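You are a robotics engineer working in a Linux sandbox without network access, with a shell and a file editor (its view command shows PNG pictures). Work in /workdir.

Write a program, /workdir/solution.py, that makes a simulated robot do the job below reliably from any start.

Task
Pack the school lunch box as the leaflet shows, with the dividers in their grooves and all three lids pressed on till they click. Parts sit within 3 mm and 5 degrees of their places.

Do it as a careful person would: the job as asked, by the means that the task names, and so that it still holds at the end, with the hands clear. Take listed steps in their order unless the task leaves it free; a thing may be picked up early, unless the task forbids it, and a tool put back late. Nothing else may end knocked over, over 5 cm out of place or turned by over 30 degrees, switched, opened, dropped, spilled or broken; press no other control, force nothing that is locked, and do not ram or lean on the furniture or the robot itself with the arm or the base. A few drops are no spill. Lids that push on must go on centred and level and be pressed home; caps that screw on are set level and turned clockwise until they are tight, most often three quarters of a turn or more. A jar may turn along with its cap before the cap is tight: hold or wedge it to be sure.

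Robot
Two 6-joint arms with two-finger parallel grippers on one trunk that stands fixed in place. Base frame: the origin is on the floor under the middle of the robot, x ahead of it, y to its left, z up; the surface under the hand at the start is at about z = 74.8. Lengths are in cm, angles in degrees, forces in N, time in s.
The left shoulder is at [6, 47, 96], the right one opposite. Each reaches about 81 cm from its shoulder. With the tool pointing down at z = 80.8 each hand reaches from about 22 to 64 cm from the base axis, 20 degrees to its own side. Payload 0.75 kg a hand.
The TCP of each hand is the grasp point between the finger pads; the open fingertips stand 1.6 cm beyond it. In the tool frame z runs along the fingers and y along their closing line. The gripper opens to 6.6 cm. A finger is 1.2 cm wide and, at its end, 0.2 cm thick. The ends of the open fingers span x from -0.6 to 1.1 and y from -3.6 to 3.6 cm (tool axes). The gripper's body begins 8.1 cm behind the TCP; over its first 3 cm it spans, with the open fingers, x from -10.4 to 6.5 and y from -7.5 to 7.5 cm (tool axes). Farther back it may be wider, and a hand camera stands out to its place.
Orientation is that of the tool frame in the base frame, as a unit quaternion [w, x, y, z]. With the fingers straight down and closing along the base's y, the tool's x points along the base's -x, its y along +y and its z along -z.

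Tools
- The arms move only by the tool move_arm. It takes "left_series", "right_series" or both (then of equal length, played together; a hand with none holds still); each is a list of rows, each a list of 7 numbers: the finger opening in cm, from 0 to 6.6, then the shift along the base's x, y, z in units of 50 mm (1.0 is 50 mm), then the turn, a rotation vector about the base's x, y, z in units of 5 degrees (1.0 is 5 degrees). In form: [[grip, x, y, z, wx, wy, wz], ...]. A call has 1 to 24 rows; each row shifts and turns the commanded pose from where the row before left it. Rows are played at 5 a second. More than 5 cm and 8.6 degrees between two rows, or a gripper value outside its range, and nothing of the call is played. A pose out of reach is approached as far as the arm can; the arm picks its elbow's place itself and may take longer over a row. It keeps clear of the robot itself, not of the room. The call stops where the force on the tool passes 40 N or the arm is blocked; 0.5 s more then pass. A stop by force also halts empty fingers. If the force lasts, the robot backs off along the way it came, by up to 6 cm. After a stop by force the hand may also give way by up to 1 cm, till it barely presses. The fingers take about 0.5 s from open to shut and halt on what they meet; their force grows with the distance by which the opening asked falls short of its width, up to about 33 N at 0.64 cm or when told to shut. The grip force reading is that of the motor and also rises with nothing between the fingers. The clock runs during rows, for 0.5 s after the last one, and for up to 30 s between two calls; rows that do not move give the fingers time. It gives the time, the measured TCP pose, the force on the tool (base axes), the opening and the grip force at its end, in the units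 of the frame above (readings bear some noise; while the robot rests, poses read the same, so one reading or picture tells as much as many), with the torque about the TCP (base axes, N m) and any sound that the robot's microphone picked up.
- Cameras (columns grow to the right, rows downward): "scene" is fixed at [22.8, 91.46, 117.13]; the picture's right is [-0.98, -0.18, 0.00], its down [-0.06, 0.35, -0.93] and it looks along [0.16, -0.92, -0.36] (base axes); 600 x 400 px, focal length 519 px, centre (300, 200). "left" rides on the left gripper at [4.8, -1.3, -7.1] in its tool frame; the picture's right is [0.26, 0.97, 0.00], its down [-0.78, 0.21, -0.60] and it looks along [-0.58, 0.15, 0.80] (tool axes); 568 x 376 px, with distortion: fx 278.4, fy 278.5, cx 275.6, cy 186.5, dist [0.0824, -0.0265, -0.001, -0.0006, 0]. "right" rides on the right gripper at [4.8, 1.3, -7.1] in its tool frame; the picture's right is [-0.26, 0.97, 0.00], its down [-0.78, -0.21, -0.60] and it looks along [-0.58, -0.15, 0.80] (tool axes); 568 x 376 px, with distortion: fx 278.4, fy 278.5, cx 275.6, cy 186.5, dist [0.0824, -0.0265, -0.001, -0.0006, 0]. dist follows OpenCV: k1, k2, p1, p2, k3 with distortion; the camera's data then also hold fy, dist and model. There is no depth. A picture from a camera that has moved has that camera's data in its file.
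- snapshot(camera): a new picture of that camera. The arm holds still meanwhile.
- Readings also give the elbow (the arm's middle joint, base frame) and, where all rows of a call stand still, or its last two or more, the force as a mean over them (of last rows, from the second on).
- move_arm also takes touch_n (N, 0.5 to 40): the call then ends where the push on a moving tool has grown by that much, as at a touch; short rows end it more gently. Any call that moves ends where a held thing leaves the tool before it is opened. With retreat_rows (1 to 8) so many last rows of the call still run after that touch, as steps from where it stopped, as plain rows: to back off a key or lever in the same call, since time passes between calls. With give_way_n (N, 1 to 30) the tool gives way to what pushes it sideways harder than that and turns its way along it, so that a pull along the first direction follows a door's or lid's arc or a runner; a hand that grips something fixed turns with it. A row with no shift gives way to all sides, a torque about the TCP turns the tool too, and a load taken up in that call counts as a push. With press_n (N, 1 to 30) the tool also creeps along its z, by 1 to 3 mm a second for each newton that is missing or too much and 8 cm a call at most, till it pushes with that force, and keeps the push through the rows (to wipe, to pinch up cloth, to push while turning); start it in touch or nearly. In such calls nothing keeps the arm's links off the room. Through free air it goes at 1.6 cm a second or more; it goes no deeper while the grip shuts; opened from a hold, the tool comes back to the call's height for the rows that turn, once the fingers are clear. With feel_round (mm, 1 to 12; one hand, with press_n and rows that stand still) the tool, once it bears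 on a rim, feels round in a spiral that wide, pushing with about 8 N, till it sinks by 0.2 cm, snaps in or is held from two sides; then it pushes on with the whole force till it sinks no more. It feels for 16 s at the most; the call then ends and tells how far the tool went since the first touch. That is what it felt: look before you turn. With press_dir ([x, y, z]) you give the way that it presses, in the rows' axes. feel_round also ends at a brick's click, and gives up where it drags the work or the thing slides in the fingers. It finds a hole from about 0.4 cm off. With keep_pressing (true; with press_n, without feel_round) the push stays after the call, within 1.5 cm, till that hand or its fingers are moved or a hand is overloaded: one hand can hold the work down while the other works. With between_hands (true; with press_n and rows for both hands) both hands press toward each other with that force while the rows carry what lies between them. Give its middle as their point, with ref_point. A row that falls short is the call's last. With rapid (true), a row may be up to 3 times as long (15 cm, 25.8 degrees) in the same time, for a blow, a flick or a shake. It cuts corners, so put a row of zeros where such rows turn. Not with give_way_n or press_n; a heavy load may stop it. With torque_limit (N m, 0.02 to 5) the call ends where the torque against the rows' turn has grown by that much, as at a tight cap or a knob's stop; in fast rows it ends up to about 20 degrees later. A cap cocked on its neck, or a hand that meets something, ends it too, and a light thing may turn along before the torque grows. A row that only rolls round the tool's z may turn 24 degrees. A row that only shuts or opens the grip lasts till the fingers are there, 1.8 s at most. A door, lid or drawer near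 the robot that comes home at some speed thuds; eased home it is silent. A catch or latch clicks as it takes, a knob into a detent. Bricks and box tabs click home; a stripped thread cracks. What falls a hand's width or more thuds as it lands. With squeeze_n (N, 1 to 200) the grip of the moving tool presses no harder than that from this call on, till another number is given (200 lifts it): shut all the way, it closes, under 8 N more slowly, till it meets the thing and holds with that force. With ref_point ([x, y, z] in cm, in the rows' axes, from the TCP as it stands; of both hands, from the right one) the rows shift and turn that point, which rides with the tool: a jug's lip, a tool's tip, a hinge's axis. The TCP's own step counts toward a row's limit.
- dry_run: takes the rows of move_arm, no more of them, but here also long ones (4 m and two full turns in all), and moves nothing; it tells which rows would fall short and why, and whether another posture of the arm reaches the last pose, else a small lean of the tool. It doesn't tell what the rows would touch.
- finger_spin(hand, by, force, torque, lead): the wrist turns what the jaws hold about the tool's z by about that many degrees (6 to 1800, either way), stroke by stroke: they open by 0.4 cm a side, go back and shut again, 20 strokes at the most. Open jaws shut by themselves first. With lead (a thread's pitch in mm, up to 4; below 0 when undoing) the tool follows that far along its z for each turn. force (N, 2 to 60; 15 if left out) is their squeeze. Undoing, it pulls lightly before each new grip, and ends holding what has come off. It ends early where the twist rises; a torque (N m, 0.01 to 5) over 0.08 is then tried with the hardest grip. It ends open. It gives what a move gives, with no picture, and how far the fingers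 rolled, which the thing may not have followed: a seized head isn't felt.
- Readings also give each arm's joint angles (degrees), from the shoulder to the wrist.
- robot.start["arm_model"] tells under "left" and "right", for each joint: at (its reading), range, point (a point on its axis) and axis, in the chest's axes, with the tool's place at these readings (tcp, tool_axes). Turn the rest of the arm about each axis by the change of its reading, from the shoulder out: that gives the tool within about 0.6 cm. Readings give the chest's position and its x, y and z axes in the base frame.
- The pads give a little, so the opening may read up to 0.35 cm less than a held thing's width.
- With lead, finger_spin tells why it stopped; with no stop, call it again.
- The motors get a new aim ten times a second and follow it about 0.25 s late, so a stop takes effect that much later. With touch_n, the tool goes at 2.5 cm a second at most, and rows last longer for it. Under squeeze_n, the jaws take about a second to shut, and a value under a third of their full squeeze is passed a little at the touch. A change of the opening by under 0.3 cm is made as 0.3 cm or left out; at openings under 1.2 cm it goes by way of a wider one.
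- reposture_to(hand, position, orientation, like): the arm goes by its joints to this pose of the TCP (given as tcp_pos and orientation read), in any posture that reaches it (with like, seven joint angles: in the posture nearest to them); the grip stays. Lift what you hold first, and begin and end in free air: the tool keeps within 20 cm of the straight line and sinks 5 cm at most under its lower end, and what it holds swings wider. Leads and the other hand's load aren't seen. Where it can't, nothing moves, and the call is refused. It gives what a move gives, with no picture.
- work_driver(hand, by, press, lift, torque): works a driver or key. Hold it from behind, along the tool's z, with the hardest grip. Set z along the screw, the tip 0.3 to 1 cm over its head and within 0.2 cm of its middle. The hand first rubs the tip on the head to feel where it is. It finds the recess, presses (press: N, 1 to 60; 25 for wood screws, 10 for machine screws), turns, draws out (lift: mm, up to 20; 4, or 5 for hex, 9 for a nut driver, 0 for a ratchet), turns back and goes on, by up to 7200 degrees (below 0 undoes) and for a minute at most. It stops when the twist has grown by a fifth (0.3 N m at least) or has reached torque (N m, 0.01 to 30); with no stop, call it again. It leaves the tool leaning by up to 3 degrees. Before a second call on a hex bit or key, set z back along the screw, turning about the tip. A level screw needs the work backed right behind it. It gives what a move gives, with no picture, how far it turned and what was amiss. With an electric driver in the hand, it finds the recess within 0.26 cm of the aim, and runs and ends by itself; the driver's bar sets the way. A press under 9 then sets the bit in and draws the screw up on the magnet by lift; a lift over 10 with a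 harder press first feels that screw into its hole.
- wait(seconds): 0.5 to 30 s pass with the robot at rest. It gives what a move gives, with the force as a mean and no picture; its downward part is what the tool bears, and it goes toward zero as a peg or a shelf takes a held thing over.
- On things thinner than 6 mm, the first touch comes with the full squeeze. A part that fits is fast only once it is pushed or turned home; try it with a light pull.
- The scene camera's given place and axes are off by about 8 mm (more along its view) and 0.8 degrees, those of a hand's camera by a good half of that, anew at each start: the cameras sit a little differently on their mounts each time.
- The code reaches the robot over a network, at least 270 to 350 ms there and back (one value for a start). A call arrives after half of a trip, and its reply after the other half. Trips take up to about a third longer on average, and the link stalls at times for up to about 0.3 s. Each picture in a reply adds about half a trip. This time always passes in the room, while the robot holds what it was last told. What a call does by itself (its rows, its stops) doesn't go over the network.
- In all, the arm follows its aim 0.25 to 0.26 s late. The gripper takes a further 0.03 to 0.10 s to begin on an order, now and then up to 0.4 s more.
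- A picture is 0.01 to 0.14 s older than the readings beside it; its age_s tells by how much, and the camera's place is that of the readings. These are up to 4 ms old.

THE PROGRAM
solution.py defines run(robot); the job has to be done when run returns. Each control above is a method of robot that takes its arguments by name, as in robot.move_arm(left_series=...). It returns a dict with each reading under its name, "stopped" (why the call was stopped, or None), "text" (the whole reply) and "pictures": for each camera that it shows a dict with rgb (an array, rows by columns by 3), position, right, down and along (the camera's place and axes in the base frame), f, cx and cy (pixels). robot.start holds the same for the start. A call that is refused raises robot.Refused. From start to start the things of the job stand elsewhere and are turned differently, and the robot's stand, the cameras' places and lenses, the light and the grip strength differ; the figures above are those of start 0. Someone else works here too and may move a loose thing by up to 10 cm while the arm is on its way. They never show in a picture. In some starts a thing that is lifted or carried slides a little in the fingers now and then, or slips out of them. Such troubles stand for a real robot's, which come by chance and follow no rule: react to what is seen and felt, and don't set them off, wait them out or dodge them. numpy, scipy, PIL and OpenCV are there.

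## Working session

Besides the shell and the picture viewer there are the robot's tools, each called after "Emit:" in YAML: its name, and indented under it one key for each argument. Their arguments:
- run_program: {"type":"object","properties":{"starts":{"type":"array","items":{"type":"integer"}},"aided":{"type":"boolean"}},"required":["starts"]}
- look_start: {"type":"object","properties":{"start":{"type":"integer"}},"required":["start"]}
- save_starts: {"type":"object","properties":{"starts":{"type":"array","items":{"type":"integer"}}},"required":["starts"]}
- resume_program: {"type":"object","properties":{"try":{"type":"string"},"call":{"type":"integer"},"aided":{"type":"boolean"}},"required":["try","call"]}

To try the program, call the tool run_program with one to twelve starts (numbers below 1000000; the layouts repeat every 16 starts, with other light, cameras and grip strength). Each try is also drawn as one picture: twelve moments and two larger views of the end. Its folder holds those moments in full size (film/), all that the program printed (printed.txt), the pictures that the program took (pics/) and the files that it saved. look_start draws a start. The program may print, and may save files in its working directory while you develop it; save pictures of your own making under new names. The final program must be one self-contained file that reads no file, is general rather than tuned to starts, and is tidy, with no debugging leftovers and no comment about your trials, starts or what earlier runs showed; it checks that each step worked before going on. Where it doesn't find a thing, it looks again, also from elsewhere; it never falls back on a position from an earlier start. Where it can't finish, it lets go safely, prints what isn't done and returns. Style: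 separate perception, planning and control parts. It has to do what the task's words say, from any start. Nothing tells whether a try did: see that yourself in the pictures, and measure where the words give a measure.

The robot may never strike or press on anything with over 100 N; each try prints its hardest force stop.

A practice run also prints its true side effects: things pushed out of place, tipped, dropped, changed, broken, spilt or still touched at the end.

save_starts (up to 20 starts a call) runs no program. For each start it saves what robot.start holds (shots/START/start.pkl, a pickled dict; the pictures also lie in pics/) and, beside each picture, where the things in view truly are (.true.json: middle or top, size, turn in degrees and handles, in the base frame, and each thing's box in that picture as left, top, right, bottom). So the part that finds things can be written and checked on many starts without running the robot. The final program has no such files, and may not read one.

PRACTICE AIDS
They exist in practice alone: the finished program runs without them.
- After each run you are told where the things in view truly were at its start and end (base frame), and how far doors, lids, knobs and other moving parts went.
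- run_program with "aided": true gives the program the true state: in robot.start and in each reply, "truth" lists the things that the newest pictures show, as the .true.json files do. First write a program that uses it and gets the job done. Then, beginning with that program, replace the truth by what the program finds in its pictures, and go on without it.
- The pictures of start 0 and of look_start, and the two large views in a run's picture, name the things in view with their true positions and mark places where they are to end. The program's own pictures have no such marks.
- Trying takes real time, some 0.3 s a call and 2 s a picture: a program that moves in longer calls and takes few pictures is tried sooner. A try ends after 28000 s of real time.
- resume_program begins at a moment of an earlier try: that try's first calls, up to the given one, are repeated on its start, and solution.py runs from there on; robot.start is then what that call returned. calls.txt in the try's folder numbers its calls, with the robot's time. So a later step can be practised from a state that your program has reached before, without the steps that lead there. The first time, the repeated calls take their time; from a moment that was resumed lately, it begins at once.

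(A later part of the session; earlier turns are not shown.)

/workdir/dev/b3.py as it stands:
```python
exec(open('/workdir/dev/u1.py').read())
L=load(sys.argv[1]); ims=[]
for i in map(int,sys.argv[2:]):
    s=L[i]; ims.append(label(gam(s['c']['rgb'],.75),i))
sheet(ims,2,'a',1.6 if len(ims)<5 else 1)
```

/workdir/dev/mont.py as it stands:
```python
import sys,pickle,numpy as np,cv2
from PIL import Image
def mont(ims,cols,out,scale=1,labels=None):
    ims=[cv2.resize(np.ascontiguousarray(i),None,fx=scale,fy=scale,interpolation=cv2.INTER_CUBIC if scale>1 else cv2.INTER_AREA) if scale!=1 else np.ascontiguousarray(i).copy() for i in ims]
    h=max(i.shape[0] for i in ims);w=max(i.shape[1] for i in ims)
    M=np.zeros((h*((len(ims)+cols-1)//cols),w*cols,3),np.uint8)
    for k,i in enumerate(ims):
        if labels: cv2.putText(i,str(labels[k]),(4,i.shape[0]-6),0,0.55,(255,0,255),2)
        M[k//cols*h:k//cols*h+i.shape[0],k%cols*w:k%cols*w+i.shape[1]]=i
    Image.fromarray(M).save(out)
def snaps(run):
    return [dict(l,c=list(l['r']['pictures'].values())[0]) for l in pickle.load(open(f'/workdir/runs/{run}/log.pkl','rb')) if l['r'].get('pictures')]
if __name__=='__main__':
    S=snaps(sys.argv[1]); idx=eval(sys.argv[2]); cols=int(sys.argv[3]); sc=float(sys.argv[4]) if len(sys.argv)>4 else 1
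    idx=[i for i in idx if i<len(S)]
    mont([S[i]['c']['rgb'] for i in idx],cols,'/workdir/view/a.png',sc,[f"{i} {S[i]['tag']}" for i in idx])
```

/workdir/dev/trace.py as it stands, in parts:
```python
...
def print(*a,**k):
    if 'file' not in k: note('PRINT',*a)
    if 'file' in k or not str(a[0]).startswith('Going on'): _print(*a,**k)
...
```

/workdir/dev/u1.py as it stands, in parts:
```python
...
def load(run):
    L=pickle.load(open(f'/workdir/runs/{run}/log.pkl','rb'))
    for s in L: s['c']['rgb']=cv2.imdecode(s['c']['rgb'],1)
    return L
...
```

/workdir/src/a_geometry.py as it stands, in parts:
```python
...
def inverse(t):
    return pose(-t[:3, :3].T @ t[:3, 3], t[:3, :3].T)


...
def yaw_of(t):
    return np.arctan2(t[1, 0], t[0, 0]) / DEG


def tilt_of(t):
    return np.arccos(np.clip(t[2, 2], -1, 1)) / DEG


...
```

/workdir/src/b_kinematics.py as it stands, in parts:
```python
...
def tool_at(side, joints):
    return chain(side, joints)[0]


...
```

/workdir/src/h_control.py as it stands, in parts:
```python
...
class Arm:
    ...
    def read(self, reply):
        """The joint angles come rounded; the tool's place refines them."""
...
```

```bash
cd /workdir; awk '$1>=278 && $1<=288' runs/018_start60/notes.txt | cut -c1-200; cat dev/u1.py; python3 - <<'E'
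import pickle
L=pickle.load(open('/workdir/runs/018_start60/log.pkl','rb'))
for i,s in enumerate(L):
    if 276<=s['call']<=290: print(i,s['side'],s['call'],[(t['centre'],t['yaw'],t['tilt']) for t in s['truth'].get('sandwich quarter',[])], s['truth'].get('grey snack board',[{}])[0].get('centre'))
E
grep -n "sandwich" runs/018_start67/notes.txt | sed -n 1,12p | cut -c1-200;  grep -n -A8 "take sandwich" runs/018_start74/notes.txt | cut -c1-200
```

```text
 278   960 INSPECT freezer block true [0.1 0.  1.2] foot 0.4 y-91 t0 est [ 0.09 -0.01  1.13] y-0.0 t0.4
 278   960 DONE freezer block true [0.1 0.  1.2] foot 0.4 y-91 t0 est [ 0.09 -0.01  1.13] y-0.0 t0.4
 278   960 move_to sandwich P[42.  -4.  74.8] <right c2.6 at[0.67 0.  ] y0 l-15 t0,0>
 278   960  take sandwich <right c2.6 at[0.67 0.  ] y0 l-15 t0,0>
 286  1050     grip right 0 -> 3.06 2.8
 287  1052  !! take Trouble("the sandwich isn't where it should be")
 287  1052 !! move_to Trouble("the sandwich isn't where it should be")
 287  1052 PRINT Going on after a mishap: the sandwich isn't where it should be.
 287  1052 look_for [sandwich] [ 44.76 -35.77  75.59]
exec(open('/workdir/dev/an.py').read())
def load(run):
    L=pickle.load(open(f'/workdir/runs/{run}/log.pkl','rb'))
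    for s in L: s['c']['rgb']=cv2.imdecode(s['c']['rgb'],1)
    return L
def sheet(ims,cols,name,scale=1):
    ims=[cv2.resize(i,None,fx=scale,fy=scale,interpolation=cv2.INTER_AREA) if scale!=1 else i for i in ims]
    h=max(i.shape[0] for i in ims); w=max(i.shape[1] for i in ims)
    ims=[np.pad(i,((0,h-i.shape[0]),(0,w-i.shape[1]),(0,0))) for i in ims]
    while len(ims)%cols: ims.append(np.zeros_like(ims[0]))
    im=np.vstack([np.hstack(ims[k:k+cols]) for k in range(0,len(ims),cols)])
    cv2.imwrite(f'/workdir/tmp/{name}.png',im[...,::-1])
def label(im,t):
    im=np.ascontiguousarray(im).astype(np.uint8).copy(); cv2.putText(im,str(t),(4,18),0,.6,(255,255,0),2); return im
def wires(s,im=None,kinds=None):
    p=Picture(s['c']); im=(s['c']['rgb'] if im is None else im).copy()
    K={k.name:k for k in globals().values() if isinstance(k,Kind)}
    for n,P,k in s['things']:
        if k and (kinds is None or n in kinds):
            a=apply(inverse(s['cam'])@P,K[n].wire); a=a[a[:,2]>1]
            for x in p.pixels(a[::3]):
                if abs(x).max()<2000: cv2.circle(im,tuple(np.round(x).astype(int).tolist()),0,(255,0,0),-1)
    return im
KINDS={k.name:k for k in list(globals().values()) if isinstance(k,Kind)}
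NAMES={'lunch box':'teal lunch box','sandwich':'sandwich quarter','purple pot':'purple snack pot','yellow pot':'yellow snack pot','muffin':'chocolate muffin','box lid':'lunch box lid'}
class FakeHand: pass
def parts_of(s,idx,P=None):
    n,Q,_=s['things'][idx]; P=Q if P is None else P; p=Picture(s['c'])
    bodies=[(t,fingers(o)+(PALM if k!=s['side'] else [])) for k,(t,o) in s['tools'].items()]
    bodies+=[(q,KINDS[m].body) for j,(m,q,k) in enumerate(s['things']) if k and j!=idx and m!='mat']
    screens=[(inverse(a)@s['cam'],b) for a,b in bodies]
    return p,View(None,p,None).outlines(KINDS[n],screens)(inverse(s['cam'])@P)
131 left 276 [([51.1, -26.2, 77.4], -121.0, 0), ([43.7, -36.3, 77.1], 61.0, 14)] [56.2, -21.2, 75.4]
132 right 278 [([51.1, -26.2, 77.4], -121.0, 0), ([43.7, -36.3, 77.1], 61.0, 14)] [56.2, -21.2, 75.4]
133 right 280 [([51.1, -26.2, 77.4], -121.0, 0), ([43.7, -36.3, 77.1], 61.0, 14)] [56.2, -21.2, 75.4]
134 right 281 [([51.1, -26.2, 77.4], -121.0, 0), ([43.7, -36.3, 77.1], 61.0, 14)] [56.2, -21.2, 75.4]
135 right 289 [([51.2, -26.0, 77.4], -121.0, 0), ([43.4, -36.1, 77.4], -140.0, 90)] [56.3, -21.0, 75.4]
136 right 290 [([51.2, -26.0, 77.4], -121.0, 0), ([43.4, -36.1, 77.4], -140.0, 90)] [56.3, -21.0, 75.4]
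121: 192   689 take sandwich <right c4.7 at[0.12 0.  ] y0 l20 t0,0>
123: 198   708    #105 r sandwich True 122/130 v0.87 true [ -2.38 -15.96   4.4 ] foot 3.0 y-91 t0 est [ -2.35 -16.05   4.27] y-1.8 t1.0
125: 202   722    #106 r sandwich True 122/130 v0.87 true [3.3  0.14 9.4 ] foot 7.9 y-89 t1 est [3.43 0.06 9.35] y-0.2 t0.2
126: 202   722    #107 l sandwich True 35/43 v0.78 true [3.3  0.14 9.4 ] foot 7.9 y-89 t1 est [3.41 0.06 9.34] y-0.2 t0.2
127: 203   726    #108 r sandwich True 121/130 v0.87 true [ 3.4  -0.16  6.7 ] foot 5.2 y-89 t1 est [ 3.52 -0.19  6.66] y-0.1 t0.2
128: 203   726    #109 l sandwich True 41/41 v0.76 true [ 3.4  -0.16  6.7 ] foot 5.3 y-89 t1 est [ 3.51 -0.19  6.66] y-0.0 t0.3
129: 204   730    #110 r sandwich True 121/130 v0.87 true [ 3.3  -0.16  6.4 ] foot 4.9 y-89 t1 est [ 3.42 -0.12  6.32] y-0.1 t0.2
130: 204   730    #111 l sandwich True 39/40 v0.74 true [ 3.3  -0.16  6.4 ] foot 4.9 y-89 t1 est [ 3.41 -0.12  6.32] y-0.1 t0.2
132: 205   734    #112 r sandwich True 122/130 v0.87 true [ 3.4  -0.16  4.  ] foot 2.5 y-89 t1 est [ 3.47 -0.13  3.92] y-0.0 t0.2
133: 206   737    #114 r sandwich True 122/130 v0.87 true [3.4  0.04 4.2 ] foot 2.7 y-89 t1 est [3.48 0.08 4.12] y0.1 t0.2
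136: 207   741  LETGO sandwich fall 0.30 true [ 3.5  -0.06  3.7 ] foot 2.2 y-89 t1 est [3.57 0.   3.63] y0.2 t0.2
137: 215   768 INSPECT sandwich true [ 3.6  -0.06  3.4 ] foot 2.0 y-89 t0 est [ 3.7  -0.06  3.28] y0.1 t0.1
13:  26   149  take sandwich <right c0.8 at[0.29 0.  ] y0 l10 t0,0>
14-  31   170     grip right 0 -> 4.62 3.0
15-  32   173     #25 r sandwich True 105/139 v0.86 true [-13.1 -10.8   3.2] foot 1.8 y-172 t0 est [-13.12 -10.76   3.13] y98.1 t1.3
16-  32   173  set_down right goal[ 54.5 -26.   76. ] 2.0
17-  35   184     #26 r sandwich True 119/139 v0.86 true [  2.7 -20.1   9.4] foot 8.0 y90 t1 est [  2.74 -20.19   9.36] y-0.3 t0.5
18-  40   199 drag P[41.5  -1.88 74.8 ]
19-  47   219    grip right 0 -> 0.63 33.5
20-  56   250  INSPECT lunch box true [41.4, -2.0] -1 est [41.72 -1.69] -0.3
21-  56   250 take long divider <left c2.4 at[-2.21  0.  ] y0 l25 t0,0>
--
130: 193   709 take sandwich <right c4.7 at[-0.06  0.  ] y0 l30 t0,0>
131- 202   733    grip right 0 -> 4.62 2.6
132- 203   736    #115 r sandwich True 109/141 v0.90 true [ 11.1 -24.6   4.5] foot 3.0 y89 t0 est [ 11.37 -24.48   4.54] y-0.1 t1.2
133- 203   736 set_down right goal[3.5  0.   1.88] 3.3199999999999994
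134- 204   739    go right err [-0.23 -0.21 -0.4 ] [0.9, 0.0, -3.1]
135- 207   749    #116 r sandwich True 102/142 v0.91 true [3.5 0.  9.4] foot 8.0 y89 t1 est [3.51 0.03 9.47] y-0.3 t0.2
136- 207   749    #117 l sandwich True 36/42 v0.75 true [3.5 0.  9.4] foot 8.0 y89 t1 est [3.51 0.02 9.46] y-0.3 t0.2
137- 208   753    #118 r sandwich True 126/142 v0.91 true [3.4 0.1 6.7] foot 5.2 y90 t1 est [3.48 0.14 6.72] y0.1 t0.3
138- 208   753    #119 l sandwich True 32/38 v0.69 true [3.4 0.1 6.7] foot 5.2 y90 t1 est [3.48 0.14 6.73] y0.2 t0.3
--
145: 218   787 take sandwich <right c3.5 at[0.67 0.  ] y0 l-15 t180,180>
146- 230   822    grip right 0 -> 2.49 3.1
147- 231   824 !! take Trouble("the sandwich isn't where it should be")
148- 231   824 PRINT Going on after a mishap: the sandwich isn't where it should be.
149- 231   824 look_for [sandwich] [ 38.18 -50.43  75.59]
150- 232   827    go right err [-0.35  0.01 -0.26] [0.4, -2.0, -3.1]
```

```bash
cd /workdir; cat src/g_planning.py
```

```text
# =============================================================================
# Planning: grips, free room and viewpoints
# =============================================================================
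REACH = 58.5  # from shoulder to wrist
EXTRA_MOVE = 5.0  # what one more move costs, as against reaching far or leaning the hand
NO_WAY_ON = 35.0  # what it costs if a thing that is set down can't go on to its goal from there
RISE = 7.0  # the arm has to reach this high over any grip, too


class Grip:
    """How a kind is taken: its width, the grip's height on it, and how far the fingertips reach past that.

    Only to be shifted, the thing may be gripped higher by what is to spare.
    Where there is no other way, the fingers may come at its sides askew by some angles."""

    def __init__(self, width, height, depth, opening=OPEN, spots=((0, 0, 0),), squeeze=200, spare=0.0, askew=(0,)):
        self.width, self.height, self.depth, self.opening = width, height, depth, opening
        self.spots, self.squeeze, self.spare, self.askew = spots, squeeze, spare, askew
        self.release = width + (0.45 if width > 2 else 1.3)


GRIPS = {
    BOX: Grip(0.7, 4.0, 0.6, 3.0, [(7.8, y, 90) for y in (0, 1.8, -1.8, 5.4, -5.4, 8.8, -8.8)]
              + [(x, 10.8, 0) for x in (2, -2, 5.5, -5.5)]),
    LONG_DIVIDER: Grip(0.3, 3.1, 0.6, 2.4, [(x, 0, yaw) for x in (2.2, -2.2, 3.7, -3.7) for yaw in (0, 180)]),
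    SHORT_DIVIDER: Grip(0.3, 3.1, 0.6, 2.4),
    FREEZER_BLOCK: Grip(5.4, 1.1, 0.45, 6.4, [(x, 0, 0) for x in (0, -1.5, -3)]),
    SANDWICH: Grip(5.2, 2.0, 0.7, squeeze=4, spare=1.1, askew=(0, 7, -7, 12, -12)),
    MUFFIN: Grip(5.4, 3.0, 0.6, squeeze=4, spare=1.0),
    SATSUMA: Grip(5.4, 1.95, 0.45, squeeze=6, spare=1.3),
    BOX_LID: Grip(1.5, 4.0, 0.5, 4.0),
    **dict.fromkeys((PURPLE_POT, YELLOW_POT), Grip(5.5, 4.2, 0.5, spare=0.5)),
    **dict.fromkeys((CLOSED_PURPLE_POT, CLOSED_YELLOW_POT), Grip(5.7, 5.1, 0.55, spare=0.4)),
    **dict.fromkeys((PURPLE_LID, YELLOW_LID), Grip(5.7, 0.85, 0.45))}


class Goal:
    """Where a thing is to go: a pose on another thing, or in the room."""

    def __init__(self, base, local):
        self.base, self.local = base, local

    @property
    def pose(self):
        return self.base.pose @ self.local if self.base else self.local

    def turned(self, symmetry):
        return Goal(self.base, self.local @ symmetry)

    def nearest(self, thing):
        """The same goal, turned by that symmetry of a thing which lies nearest to its pose."""
        yaw, period = yaw_of(inverse(self.pose) @ thing.pose), thing.kind.period
        return self.turned(flat_pose(0, 0, 0, yaw - wrap(yaw, period) if period else yaw))

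    def miss(self, thing):
        """How far a thing's middle is off sideways and in height, and by what angle it is turned and tilted."""
        local = inverse(self.nearest(thing).pose) @ thing.pose
        shift = local[:3, 3] + (local[:3, 2] - Z) * thing.kind.height / 2
        return np.linalg.norm(shift[:2]), abs(shift[2]), abs(yaw_of(local)), tilt_of(local)

    def ends(self, divider):
        """Where the top corners of a divider are, measured from their places."""
        corners = np.outer([1, -1], X) * divider.kind.wire[:, 0].max() + Z * divider.kind.height
        return apply(inverse(self.nearest(divider).pose) @ divider.pose, corners) - corners

    def seats(self, thing):
        """Whether a thing sits in its grooves, its compartment or on its rim, if not yet exactly."""
        sideways, height, _, tilt = self.miss(thing)
        if thing.kind in DIVIDERS:
            return (np.abs(self.ends(thing)) < (0.6, 0.35, 0.35)).all()
        if thing.kind in LIDS:
            return sideways < 0.35 and height + 0.6 * thing.kind.radius * tilt * DEG < 0.6
        return sideways < 1.3 and height < 0.5 and tilt < 8


class Slot(Goal):
    """A divider's goal and the way there: one corner goes first and feels for the wall, which lines up the other.

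    The corner pushes straight away from the box's middle, so that the box slides along and doesn't turn."""
    RIM = BOX.height - BOX_FLOOR

    def __init__(self, box, local, kind):
        super().__init__(box, local)
        middle = inverse(local)[:2, 3]
        self.half, self.aside = kind.wire[:, 0].max(), 0.0
        self.lead = np.sign(local[0, 0]) if kind is LONG_DIVIDER else -np.sign(middle[0])
        self.outward = np.array([self.lead, -middle[1] / self.half, 0])

    def tipped(self, drop, past, depth):
        """The leading edge hangs so much lower than the middle; it is that far past its place where it crosses
        the rim, and that deep under it."""
        corner = (self.lead * (self.half + min(past, 0)), self.aside, self.RIM) + max(past, 0) * self.outward
        return pose(corner, about_y(self.lead * drop / self.half / DEG)) @ pose((-self.lead * self.half, 0, -depth))

    @property
    def entry(self):
        return self.tipped(0.65, -0.2, -0.6)


class Grasp:
    """A way to move a thing: the tool's pose on it, after turning the thing's frame by one of its symmetries."""

    def __init__(self, cost, side, hold, opening, first_turn, last_turn):
        self.cost, self.side, self.hold, self.opening = cost, side, hold, opening
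        self.first_turn, self.last_turn = first_turn, last_turn

    def tool_on(self, thing):
        return thing.pose @ self.first_turn @ self.hold


def lean_cost(lean):
    return (lean / (25 if lean > 0 else 18)) ** 2


def reach_cost(reach):
    return np.where(reach < REACH, (np.maximum(reach - 50, 0) / 4) ** 2, np.inf)


def posture_cost(side, tool, rise=RISE):
    """What it costs an arm to be at a pose and to rise from there: its reach, and how near its joints are to their stops."""
    joints, risen = joints_for(side, tool), shifted(tool, Z * rise)
    if not within_range(joints, 12):
        return np.inf
    above = joints_for(side, risen) if rise else joints
    if not within_range(above, 8) or np.abs(above - joints).max() > 50:
        return np.inf
    cramped = (max(joints[2] - 136, 0) / 6) ** 2 + (max(24 - joints[4], 0) / 6) ** 2
    return float(reach_cost(max(stretch(side, tool), stretch(side, risen)))) + 0.5 * (joints[5] / 120) ** 2 + cramped


def within_reach(side, tool):
    """Whether an arm can get to a pose at all, without the margins that a plan keeps."""
    return stretch(side, shifted(tool, Z * 4)) < REACH + 1.4 and within_range(joints_for(side, tool), 5)


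@functools.lru_cache(maxsize=None)
def holds(kind):
    """The tool's poses on a kind, their costs, and the turns that leave the kind as it was."""
    grip, poses, costs = GRIPS[kind], [], []
    for (x, y, yaw), lean, askew in itertools.product(grip.spots, range(-25, 46, 5), grip.askew):
        rotation = turn(X * askew) @ leaning(yaw, lean)
        poses.append(pose((x, y, grip.height) - rotation @ (FINGERTIP - Z * grip.depth), rotation))
        off_centre = (0.3 if kind is FREEZER_BLOCK else 0.05) * (y if yaw == 90 else x) ** 2
        costs.append(lean_cost(lean) + off_centre + abs(askew))
    turns = [flat_pose(0, 0, 0, yaw) for yaw in range(0, 360, kind.period or 15)]
    return np.array(poses), np.array(costs), np.array(turns)


def reach_costs(kind, side, poses):
    """A quick estimate that leaves out obstacles: the cost of each hold on a thing at each pose."""
    tools, _, turns = holds(kind)
    wrists = np.einsum("tij,hj->thi", turns, [np.r_[wrist_of(tool), 1] for tool in tools])
    arms = np.einsum("pij,thj->pthi", np.reshape(poses, (-1, 4, 4))[:, :3], wrists) - SHOULDERS[side]
    return reach_cost(np.linalg.norm(arms + Z * RISE, axis=-1).min(1) + 0.3)


def direct_costs(kind, start, goals):
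    """A quick estimate of what it costs one hand to bring a thing from a pose to each of some others."""
    return np.min([holds(kind)[1] + reach_costs(kind, side, start) + reach_costs(kind, side, goals)
                   for side in SIDES], axis=(0, 2))


def handling_costs(kind, poses):
    """A quick estimate of what it costs the better hand to grip a thing at each of some poses."""
    return np.min([holds(kind)[1] + reach_costs(kind, side, poses) for side in SIDES], axis=(0, 2))


def transfer_costs(kind, start, goals, handover=4.0):
    """Like direct_costs, but a thing that stands by itself may be set down on the way for the other hand."""
    relayed = EXTRA_MOVE + handover + min(handling_costs(kind, start)[0], 10) + handling_costs(kind, goals)
    return np.minimum(direct_costs(kind, start, goals), np.inf if kind in DIVIDERS else relayed)


def gripper(opening):
    return fingers(opening) + PALM


def chair_back(mat, sign):
    """The room that a chair may take which is pushed in at the table's end beyond a mat."""
    inner = MAT_HALF[1] + 6
    corners = [(x, sign * y, z) for x in (-8, 60) for y, z in [(inner, 0), (inner + 7, 27), (60, 27), (60, 0)]]
    return Solid(apply(mat.pose, corners))


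class Obstacles:
    """The table, the things on it, whatever stands behind and beside them, and the posts under the shoulders."""
    PALM_WIRE = np.vstack([solid.wire(3.0) for solid in PALM])

    def __init__(self, scene, without=()):
        things = [thing for thing in scene.known() + scene.mats
                  if thing.sightings and thing not in without and not scene.holder(thing)]
        self.points = np.vstack([apply(thing.pose, thing.kind.wire) for thing in things] + [np.zeros((0, 3))])
        self.solids = [(inverse(thing.pose), solid) for thing in things for solid in thing.kind.body]
        self.far_edge = scene.far_edge
        self.chairs = [chair_back(mat, sign) for mat, sign in zip(scene.mats, (1, -1)) if mat.sightings]

    def clearance(self, tool, opening, enough=1.0):
        """The least room round the gripper, up to what is enough."""
        solids = gripper(opening)
        corners = apply(tool, np.vstack([solid.corners for solid in solids]))
        heights = corners[:, 2] - TABLE
        room = min(enough, heights.min(), (self.far_edge + 2 + heights / 2 - corners[:, 0]).min())
        hull = np.r_[corners, apply(tool, self.PALM_WIRE)]
        for chair in self.chairs:
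            room = min(room, chair.distance(hull).min() - 1.2)
        for shoulder in SHOULDERS.values():
            room = min(room, np.linalg.norm(np.maximum(hull - shoulder, (-np.inf, -np.inf, 0)), axis=1).min() - 9.5)
        points = apply(inverse(tool), self.points)
        points = points[(np.abs(points[:, :2]) < (13, 9)).all(1) & (points[:, 2] < 3)]
        pairs = [(solid, points) for solid in solids]
        pairs += [(solid, apply(to_thing, corners[heights < 10])) for to_thing, solid in self.solids]
        for solid, points in pairs:
            near = points[((points - solid.middle) ** 2).sum(1) < (solid.radius + enough) ** 2]
            if len(near):
                room = min(room, solid.distance(near).min())
        return room

    def drop(self, tool, opening):
        """How far above a pose the fingers have to stay to be clear."""
        height = 0.0
        while height < 6:
            room = self.clearance(shifted(tool, Z * height), opening, 0.2)
            if room > 0.04:
                return height
            height += max(0.1, -room)
        return np.inf


def cheapest(costs, extra, limit):
    """The least sum of a listed cost and a further one that is slow to reckon, and its index."""
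    best = (limit, None)
    for index in np.argsort(costs):
        if costs[index] >= best[0]:
            break
        best = min(best, (costs[index] + extra(index), index), key=lambda entry: entry[0])
    return best if best[1] is not None else (np.inf, None)


def room_cost(room):
    return ((0.8 - min(room, 0.8)) / 0.3) ** 2 if room > 0.05 else np.inf


def fall_cost(height):
    return 3 * height if height < 3.3 else np.inf


def retry_cost(thing, tool):
    """A grip that was tried at this very place has not got the thing away from there."""
    return 3 * sum((np.array(gap(tool, tried)) < (2.5, 12)).all() for tried in thing.grips_tried)


def plan_grasp(scene, thing, start, goal, without=()):
    """The cheapest grasp that takes a thing from one pose to another, or None."""
    grip, (tools, costs, turns) = GRIPS[thing.kind], holds(thing.kind)
    obstacles, stops = Obstacles(scene, [thing, *without]), [(goal, RISE)]
    if thing.kind in DIVIDERS:
        stops.append((goal @ Slot(scene.box, inverse(scene.box.pose) @ goal, thing.kind).entry, 0))
    best = Grasp(np.inf, None, None, None, None, None)
    for side in scene.free_sides():
        bounds = costs + reach_costs(thing.kind, side, [start, goal]).sum(0)
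        for index in np.argsort(bounds):
            if bounds[index] >= best.cost:
                break
            firsts, lasts = start @ turns @ tools[index], goal @ turns @ tools[index]
            first, first_turn = cheapest([posture_cost(side, tool) for tool in firsts], lambda k: room_cost(
                obstacles.clearance(firsts[k], grip.opening) + 0.4 * (grip.height < 1.5)
            ) + retry_cost(thing, firsts[k]), best.cost - costs[index])
            if first_turn is None:
                continue
            postures = [max(posture_cost(side, stop @ turned @ tools[index], rise) for stop, rise in stops)
                        for turned in turns]
            last, last_turn = cheapest(postures, lambda k: fall_cost(
                obstacles.drop(lasts[k], grip.release)), best.cost - costs[index] - first)
            if costs[index] + first + last < best.cost:
                best = Grasp(costs[index] + first + last, side, tools[index], grip.opening,
                             turns[first_turn], turns[last_turn])
    return best if best.side else None


def plan_shift(scene, thing, goal):
    """The cheapest grasp, as high on a thing as the walls round it demand, that shifts it a little; or None."""
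    grip, (tools, costs, turns) = GRIPS[thing.kind], holds(thing.kind)
    obstacles = Obstacles(scene, [thing])
    grasps = [Grasp(cost + posture_cost(side, thing.pose @ turned @ tool) + tightness, side, tool,
                    min(grip.width + play, OPEN), turned, turned)
              for side in scene.free_sides() for tool, cost in zip(tools, costs) for turned in turns
              for play, tightness in ((0.9, 0), (0.55, 2), (0.25, 6))]

    def height(grasp):
        return max(obstacles.drop(grasp.tool_on(thing), grasp.opening),
                   obstacles.drop(goal @ grasp.last_turn @ grasp.hold, min(grip.release, grasp.opening)))

    _, index = cheapest([grasp.cost for grasp in grasps], lambda k: np.interp(
        height(grasps[k]), [0, grip.spare + 0.01], [0, 3], right=np.inf), np.inf)
    if index is None:
        return None
    grasps[index].hold = shifted(grasps[index].hold, Z * height(grasps[index]))
    return grasps[index]


def plan_drag(scene, goal):
    """The cheapest pinch on a wall by which to drag the box along its cleared lane to a goal, or None."""
    tools, costs, turns = holds(BOX)
    box, opening = scene.box, GRIPS[BOX].opening
    cleared = [box] + in_the_way(scene, lane(box, goal))
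    before, after = Obstacles(scene, cleared), Obstacles(scene, cleared + scene.packed())
    grasps = [Grasp(cost + posture_cost(side, box.pose @ turned @ tool) + posture_cost(side, goal @ turned @ tool),
                    side, tool, opening, turned, turned)
              for side in scene.free_sides() for tool, cost in zip(tools, costs) for turned in turns]
    _, index = cheapest([grasp.cost for grasp in grasps], lambda k: room_cost(min(
        before.clearance(grasps[k].tool_on(box), opening),
        after.clearance(goal @ grasps[k].first_turn @ grasps[k].hold, opening))), np.inf)
    return None if index is None else grasps[index]


def plan_touch(scene, point, without):
    """The side and pose in which shut fingers best press down on a point, or None."""
    obstacles, options = Obstacles(scene, without), []
    for side, yaw, lean in itertools.product(scene.free_sides(), range(0, 360, 15), range(0, 46, 5)):
        rotation = leaning(yaw, lean)
        options.append((side, pose(point - rotation @ (FINGERTIP + 0.5 * X * min(lean / 5, 1)), rotation), lean))
    _, index = cheapest([posture_cost(side, tool) + lean_cost(lean) for side, tool, lean in options],
                        lambda k: room_cost(obstacles.clearance(options[k][1], 0) + 0.5), np.inf)
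    return None if index is None else options[index][:2]


class FloorPlan:
    """A map of how far each spot is from the edges of the table and of the mats, and from other things."""
    CELL, CORNER, SHAPE = 0.25, np.array([0.0, -90.0]), (400, 720)

    def __init__(self, scene, footprints=(), with_edges=True):
        free = np.zeros(self.SHAPE, np.uint8)
        mats = [apply(mat.pose, MAT.foot) for mat in scene.mats]
        sideways = np.vstack(mats)[:, 1]
        low, high = self.cells([(scene.near_edge, sideways.min()), (scene.far_edge, sideways.max())])
        free[low[0]:high[0], low[1]:high[1]] = 1
        cv2.polylines(free, [self.hull(points) for points in mats], True, 0)
        free |= not with_edges
        for points in footprints:
            cv2.fillConvexPoly(free, self.hull(points), 0)
        self.room = cv2.distanceTransform(free, cv2.DIST_L2, 5) * self.CELL

    def cells(self, points):
        cells = np.round((np.asarray(points)[..., :2] - self.CORNER) / self.CELL).astype(np.int32)
        return np.clip(cells, 0, np.array(self.SHAPE, np.int32) - 1)

    def hull(self, points):
        return cv2.convexHull(np.ascontiguousarray(self.cells(points)[:, ::-1]))

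    def margins(self, kind, poses):
        """The least room round a kind at each of some poses."""
        rim = kind.wire[np.unique(np.round(kind.wire[:, :2] / 0.7), axis=0, return_index=True)[1]]
        cells = self.cells(np.einsum("pij,nj->pni", poses[:, :2, :3], rim) + poses[:, None, :2, 3])
        return self.room[cells[..., 0], cells[..., 1]].min(1)


def footprint(kind, *poses, margin=0.0):
    """Points whose hull covers a thing on its way over some poses."""
    points = np.vstack([apply(at, kind.wire) for at in poses])
    points = cv2.convexHull(points[:, :2].astype(np.float32))[:, 0]
    return (points[:, None] + ring(margin, 0, 8)[:, :2]).reshape(-1, 2)


def overlap(first, second):
    hulls = [cv2.convexHull(points.astype(np.float32)) for points in (first, second)]
    return cv2.intersectConvexConvex(*hulls)[0] > 0


def in_the_way(scene, area):
    """The things outside the box that stand in an area."""
    return [thing for thing in scene.parts if thing.sightings and not thing.parent
            and thing.kind not in DIVIDERS + (BOX_LID,) and overlap(footprint(thing.kind, thing.pose), area)]


def lane(box, goal):
    """The area that the box needs on its way to a goal, with room for a finger."""
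    return footprint(BOX, box.pose, goal, margin=1.2)


def table_spots(scene):
    return np.array(list(itertools.product(np.arange(scene.near_edge + 3, scene.far_edge - 3), np.arange(-60, 60))))


def handover_costs(scene, stations):
    """For each pose of the box, what it costs both hands to reach the best spot that it leaves free."""
    floor, spots = FloorPlan(scene), table_spots(scene)
    spots = spots[floor.room[tuple(floor.cells(spots).T)] > 3.5]
    places = np.c_[spots, scene.ground(SANDWICH, spots)]
    poses, costs = np.array([pose(place) for place in places]), holds(SATSUMA)[1]
    costs = sum((np.where(costs > 1.5, np.inf, costs) + reach_costs(SATSUMA, side, poses)).min(1) for side in SIDES)
    free = [(np.abs(apply(inverse(station), places)[:, :2]) > (12.8, 15.8)).any(1) for station in stations]
    return np.minimum(np.where(free, costs, np.inf).min(1), NO_WAY_ON)


def task_costs(scene, tasks, stations):
    """For each pose of the box, what some tasks cost: (kind, its poses now, its place in the box)."""
    costs, handover = np.zeros(len(stations)), handover_costs(scene, stations)
    for kind, starts, local in tasks:
        places, weight = [local], 1
        if kind in DIVIDERS:
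            places, weight = [local, shifted(local @ Slot(scene.box, local, kind).entry, Z * -RISE)], 1.5
        costs += weight * np.minimum(np.min([np.max([transfer_costs(kind, start, stations @ place, handover)
                                                     for place in places], 0) for start in starts], 0), 100)
    return costs


def plan_station(scene, work, shunned):
    """Where the box best stands, given a function that tells what the work to come costs at each of some poses."""
    box, yaw = scene.box, np.mean([yaw_of(mat.pose) for mat in scene.mats])
    places = itertools.product(np.arange(scene.near_edge + 9, scene.near_edge + 22), box.place[1] + np.arange(-16, 17))
    poses = np.array([flat_pose(x, y, TABLE, yaw) for x, y in places])
    poses = np.r_[[box.pose], poses[FloorPlan(scene).margins(BOX, poses) > 0.7]]
    costs = np.r_[0, np.full(len(poses) - 1, EXTRA_MOVE)] + work(poses)
    for at in shunned:
        costs += 100 * (np.linalg.norm(poses[:, :3, 3] - at[:3, 3], axis=1) < 3)

    def effort(index):
        if index and plan_drag(scene, poses[index]) is None:
            return np.inf
        return EXTRA_MOVE * len(in_the_way(scene, lane(box, poses[index]))) if index else 0

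    return poses[cheapest(costs, effort, np.inf)[1]]


def plan_rest(scene, thing, goal, keep_free, without=(), gone=(), no_way_on=NO_WAY_ON):
    """The best free spot on a thing's way to a goal: the cost of both legs, the spot and the first grasp.

    Some things may be left out of account altogether, and others as gone by the second leg,
    which never costs more than having no way on."""
    kind, spots = thing.kind, table_spots(scene)
    turns = [flat_pose(0, 0, 0, yaw) for yaw in (range(-90, 90, 15) if kind.period else [0])]
    others = [footprint(other.kind, other.pose) for other in scene.known() if other not in [thing, *without]]
    floor = FloorPlan(scene, keep_free + others)
    spots = spots[floor.room[tuple(floor.cells(spots).T)] > GRIPS[kind].width / 2]
    poses = np.array([shifted(turned, place) for place in np.c_[spots, scene.ground(kind, spots)] for turned in turns])
    poses = poses[floor.margins(kind, poses) > 0.8] if len(poses) else poses
    best = (np.inf, None, None)
    if not len(poses):
        return best
    crowding = np.maximum(3.5 - FloorPlan(scene, others, False).margins(kind, poses), 0) ** 2 / 2
    costs = direct_costs(kind, thing.pose, poses) + np.minimum(direct_costs(kind, goal, poses), no_way_on) + crowding
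    costs += 0.03 * np.linalg.norm(poses[:, :3, 3] - thing.place, axis=1)
    for _ in range(20):
        index = np.argmin(costs)
        if costs[index] >= best[0]:
            break
        first = plan_grasp(scene, thing, thing.pose, poses[index], without=without)
        if first:
            second = plan_grasp(scene, thing, poses[index], goal, without=[*without, *gone])
            cost = first.cost + min(second.cost if second else np.inf, no_way_on) + crowding[index]
            best = min(best, (cost, poses[index], first), key=lambda plan: plan[0])
        alike = np.abs(wrap(np.arctan2(poses[:, 1, 0], poses[:, 0, 0]) / DEG - yaw_of(poses[index]), 180)) < 40
        costs[alike & (np.linalg.norm(poses[:, :3, 3] - poses[index, :3, 3], axis=1) < 2.5)] = np.inf
    return best


def plan_draw(thing):
    """The point on a flat thing's top by which to draw it toward the nearer arm, and how far."""
    toward = toward_shoulder(min(SIDES, key=lambda side: np.linalg.norm(SHOULDERS[side] - thing.place)), thing.place)
    along = np.sign(thing.pose[:3, 0] @ toward) * 0.65 * thing.kind.wire[:, 0].max()
    return np.array([along, 0, thing.kind.height]), 8 * toward


def skeleton(side, tool):
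    """Points along an arm from its elbow to its fingers."""
    _, points, _ = chain(side, joints_for(side, tool))
    return np.vstack([np.linspace(points[2], points[3], 8), np.linspace(points[3], tool[:3, 3] - 8 * tool[:3, 2], 4)])


def arms_apart(side, tool, other_side, other):
    """Whether two arms keep well clear of each other."""
    bones = np.linalg.norm(skeleton(side, tool)[:, None] - skeleton(other_side, other), axis=-1).min()
    if bones < 13 or bones > 32:
        return bones > 32
    solids = gripper(OPEN)
    corners = np.vstack([solid.corners for solid in solids])
    return all(solid.distance(apply(inverse(a) @ b, corners)).min() > 4
               for a, b in ((tool, other), (other, tool)) for solid in solids)


def viewpoint(hand, target, distance, swing, lean, row=130):
    """The tool's pose from which its camera shows a target in a row of the picture, between the fingers."""
    toward = target - SHOULDERS[hand.side]
    rotation = leaning(np.arctan2(toward[1], toward[0]) / DEG + swing * (1 if hand.side == "left" else -1), lean)
    ray = np.array([0, (row - 186) / 278, 1])
    return pose(target - rotation @ apply(hand.camera.local, ray / np.linalg.norm(ray) * distance), rotation)


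def plan_views(scene, middle, near=None):
    """One side, tool pose and target after another, to see all the table round a middle from several places.

    What lies near a given place counts for more, and so do things that have seldom been seen."""
    cells = middle + np.array(list(itertools.product(range(-20, 14, 3), range(-48, 49, 3), [2])))
    targets = middle + np.array(list(itertools.product(range(-18, 10, 9), range(-45, 46, 9), [2])))
    options, cameras, costs, sights = [], [], [], []
    hands = [scene.hands[side] for side in scene.free_sides()]
    for hand, target, swing, lean in itertools.product(hands, targets, range(-120, 121, 30), (-10, 5, 20)):
        tool = viewpoint(hand, target, 33, swing, lean, 160)
        camera = tool @ hand.camera.local
        if abs(camera[1, 3] - middle[1]) < 50 and posture_cost(hand.side, tool, 0) < 4:
            ahead = apply(inverse(camera), cells)
            distances, rays = np.linalg.norm(ahead, axis=1), ahead / np.maximum(ahead[:, 2:], 1)
            shown = (np.abs(rays[:, :2]) < (0.85, 0.55)).all(1) & (ahead[:, 2] > 5)
            shown &= ~hidden(rays, np.inf, [(hand.camera.local, fingers(OPEN))])
            sights.append(shown * np.minimum((camera[2, 3] - TABLE) * 40 / distances ** 2, 1) ** 2)
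            options.append((hand.side, tool, target))
            cameras.append(camera[:3, 3])
            costs.append(0.03 * posture_cost(hand.side, tool, 0) + (swing / 300) ** 2)
    sights, worth, wants = np.array(sights), 1 - np.array(costs), np.ones(len(cells))

    def close_to(place, width):
        return np.exp(-((cells - place)[:, :2] ** 2).sum(1) / (2 * width ** 2))

    if near is not None:
        wants += 40 * close_to(near, 8)
    for _ in range(28):
        doubts = sum(close_to(thing.place, 3) for thing in scene.known() if thing.sightings < 3)
        best = np.argmax(sights @ (wants + doubts) * worth)
        yield options[best]
        wants *= 1 - 0.65 * sights[best]
        worth = worth * np.interp(np.linalg.norm(cameras - cameras[best], axis=1), [3, 12], [0, 1])


def plan_park(hand):
    """Where a hand is out of the other's way; what it holds stays upright."""
    side, tool = hand.side, hand.tool.pose
    sign = np.sign(SHOULDERS[side][1])
    if not hand.held:
        return pose((30, 38 * sign, 103), leaning(-20 * sign, 0))
    rotation = about_z(-20 * sign - joints_for(side, tool)[0]) @ tool[:3, :3]
    return pose(SHOULDERS[side] + (30, -11 * sign, 20) + HAND * rotation[:, 2], rotation)


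def plan_post(scene, hand, worker, targets):
    """The pose from which an idle hand best watches the other one work at some points, or None."""
    target, best = targets.mean(0), (np.inf, None)
    busy = [shifted(worker.tool.pose, Z * rise) for rise in (-5, 0, RISE)]
    obstacles = Obstacles(scene)
    for distance, swing, lean in itertools.product(range(24, 41, 4), range(-75, 76, 25), (0, 12, 24, 36)):
        tool = viewpoint(hand, target, distance, swing, lean)
        cost = distance / 6 + posture_cost(hand.side, tool, 0) / 2 + ((lean - 24) / 20) ** 2
        if cost >= best[0] or tool[2, 3] < TABLE + 12 or obstacles.clearance(tool, OPEN, 2) < 2:
            continue
        camera = tool @ hand.camera.local
        ahead = apply(inverse(camera), targets)
        rays = ahead / ahead[:, 2:]
        cost += 6 * hidden(rays, ahead[:, 2] - 0.3, [(inverse(busy[1]) @ camera, gripper(worker.opening))]).mean()
        cost += 20 * (np.abs(rays[:, :2]) > (0.9, 0.6)).any(1).mean()
        if cost < best[0] and all(arms_apart(hand.side, tool, worker.side, other) for other in busy):
            best = (cost, tool)
    return best[1]
```

```bash
cd /workdir; cat dev/an.py | head -20; python3 dev/b3.py 018_start60 133 134 135 136; python3 - <<'E'
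exec(open('/workdir/dev/u1.py').read())
np.set_printoptions(precision=2,suppress=True)
L=pickle.load(open('/workdir/runs/018_start60/log.pkl','rb'))
for i in (132,133,134):
    s=L[i]
    for n,P,k in s['things']:
        if n=='sandwich' and P[1,3]<-30: print(i,k,P[:3,3],P[:3,2],yaw_of(P),tilt_of(P)); S=P
    print(inverse(S)@s['tools']['right'][0], s['tools']['right'][1])
print(L[133]['truth']['sandwich quarter'])
print(L[133]['truth']['grey snack board'], L[133]['mats'][1])
M=pickle.load(open('/workdir/runs/018_start60/moves.pkl','rb'))
for m in M:
    if 278<=m['call']<=287: print(m['call'],m['side'],tool_at(m['side'],m['end'])[:3,3],tool_at(m['side'],m['target'])[:3,3],m['force'])
E
```

```text
import sys,os,pickle; sys.path.insert(0,'/workdir/dev')
for f in sorted(os.listdir('/workdir/src')):
    if f.endswith('.py'): exec(compile(open(f'/workdir/src/{f}').read(),f,'exec'))
from mont import mont, snaps
np.set_printoptions(precision=2,suppress=True,linewidth=180)
def rect(s,o,u,v,w,h,res=40,frame=np.eye(4)):
    p=Picture(s['c']); U,V=np.meshgrid((np.arange(w*res)+.5)/res-w/2,(np.arange(h*res)+.5)/res-h/2)
    P=np.asarray(o)+U[...,None]*np.asarray(u)+V[...,None]*np.asarray(v)
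    m=p.pixels(apply(inverse(s['cam'])@frame,P)).astype(np.float32)
    return cv2.remap(s['c']['rgb'],m[...,0],m[...,1],cv2.INTER_CUBIC)
def gam(im,g=.55): return (255*(im/255.)**g).astype(np.uint8)
def overlay(p,parts,size=380,reach=3):
    px=np.vstack([q[2] for q in parts]) if parts else np.array([[100,100],[400,300.]])
    lo,hi=px.min(0)-10,px.max(0)+10; k=size/(hi-lo).max(); M=np.array([[k,0,-k*lo[0]],[0,k,-k*lo[1]]])
    im=cv2.warpAffine(gam(p.rgb,.75),M,(size,size),flags=cv2.INTER_CUBIC)
    for c,P,x,n in parts:
        e=find_edges(p,c,x,n,reach)
        for a,b in zip(x,e):
            cv2.circle(im,tuple(np.round((a-lo)*k*8).astype(int).tolist()),10,(0,255,0) if abs(b)<1.5 else (255,0,0),-1,cv2.LINE_AA,3)
    return im
132 4 [ 44.8  -35.78  75.65] [ 0.   -0.22  0.98] 153.38238980590435 12.752704968413378
[[  0.1    0.98  -0.15  25.31]
 [  0.98  -0.12  -0.14 -34.05]
 [ -0.16  -0.13  -0.98   5.94]
 [  0.     0.     0.     1.  ]] 6.59
133 4 [ 44.8  -35.78  75.65] [ 0.   -0.22  0.98] 153.3802150225833 12.749849351728566
[[-0.96 -0.   -0.27  1.3 ]
 [-0.    1.   -0.01 -1.6 ]
 [ 0.27 -0.01 -0.96  9.64]
 [ 0.    0.    0.    1.  ]] 6.59
134 5 [ 44.78 -35.77  75.61] [ 0.01 -0.24  0.97] 153.37569337159024 13.81135717346076
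[[-0.96 -0.01 -0.27  1.02]
 [-0.01  1.    0.   -0.67]
 [ 0.27  0.   -0.96  5.13]
 [ 0.    0.    0.    1.  ]] 6.59
[{'name': 'sandwich quarter', 'centre': [51.1, -26.2, 77.4], 'size': [5.2, 6.2, 2.8], 'yaw': -121.0, 'tilt': 0, 'foot_top_z': [76.0, 78.8]}, {'name': 'sandwich quarter', 'centre': [43.7, -36.3, 77.1], 'size': [5.2, 6.2, 2.8], 'yaw': 61.0, 'tilt': 14, 'foot_top_z': [74.8, 79.3]}]
[{'name': 'grey snack board', 'centre': [56.2, -21.2, 75.4], 'size': [27.0, 29.0, 1.2], 'yaw': -90.0, 'tilt': 0, 'foot_top_z': [74.8, 76.0]}] [[  1.    0.    0.   57.5]
 [  0.    1.    0.  -21. ]
 [  0.    0.    1.   74.8]
 [  0.    0.    0.    1. ]]
279 right [ 43.37 -36.58  85.31] [ 43.15 -36.61  85.25] [1.1, -0.6, -0.2]
280 right [ 43.2  -36.54  80.69] [ 43.15 -36.59  80.79] [-5.8, -1.8, -2.0]
281 right [ 43.31 -36.53  78.2 ] [ 43.13 -36.57  78.23] [-0.8, -0.1, -1.3]
282 right [ 43.24 -36.49  78.22] [ 43.13 -36.58  78.23] [-4.0, -0.2, -3.9]
283 right [ 43.31 -36.57  78.32] [ 43.13 -36.58  78.23] [6.2, 0.5, -1.3]
284 right [ 43.14 -36.57  78.27] [ 43.13 -36.58  78.23] [-5.6, -1.2, -2.3]
287 right [ 43.13 -36.56  84.83] [ 43.23 -36.57  84.94] [0.7, 0.4, -2.6]
```

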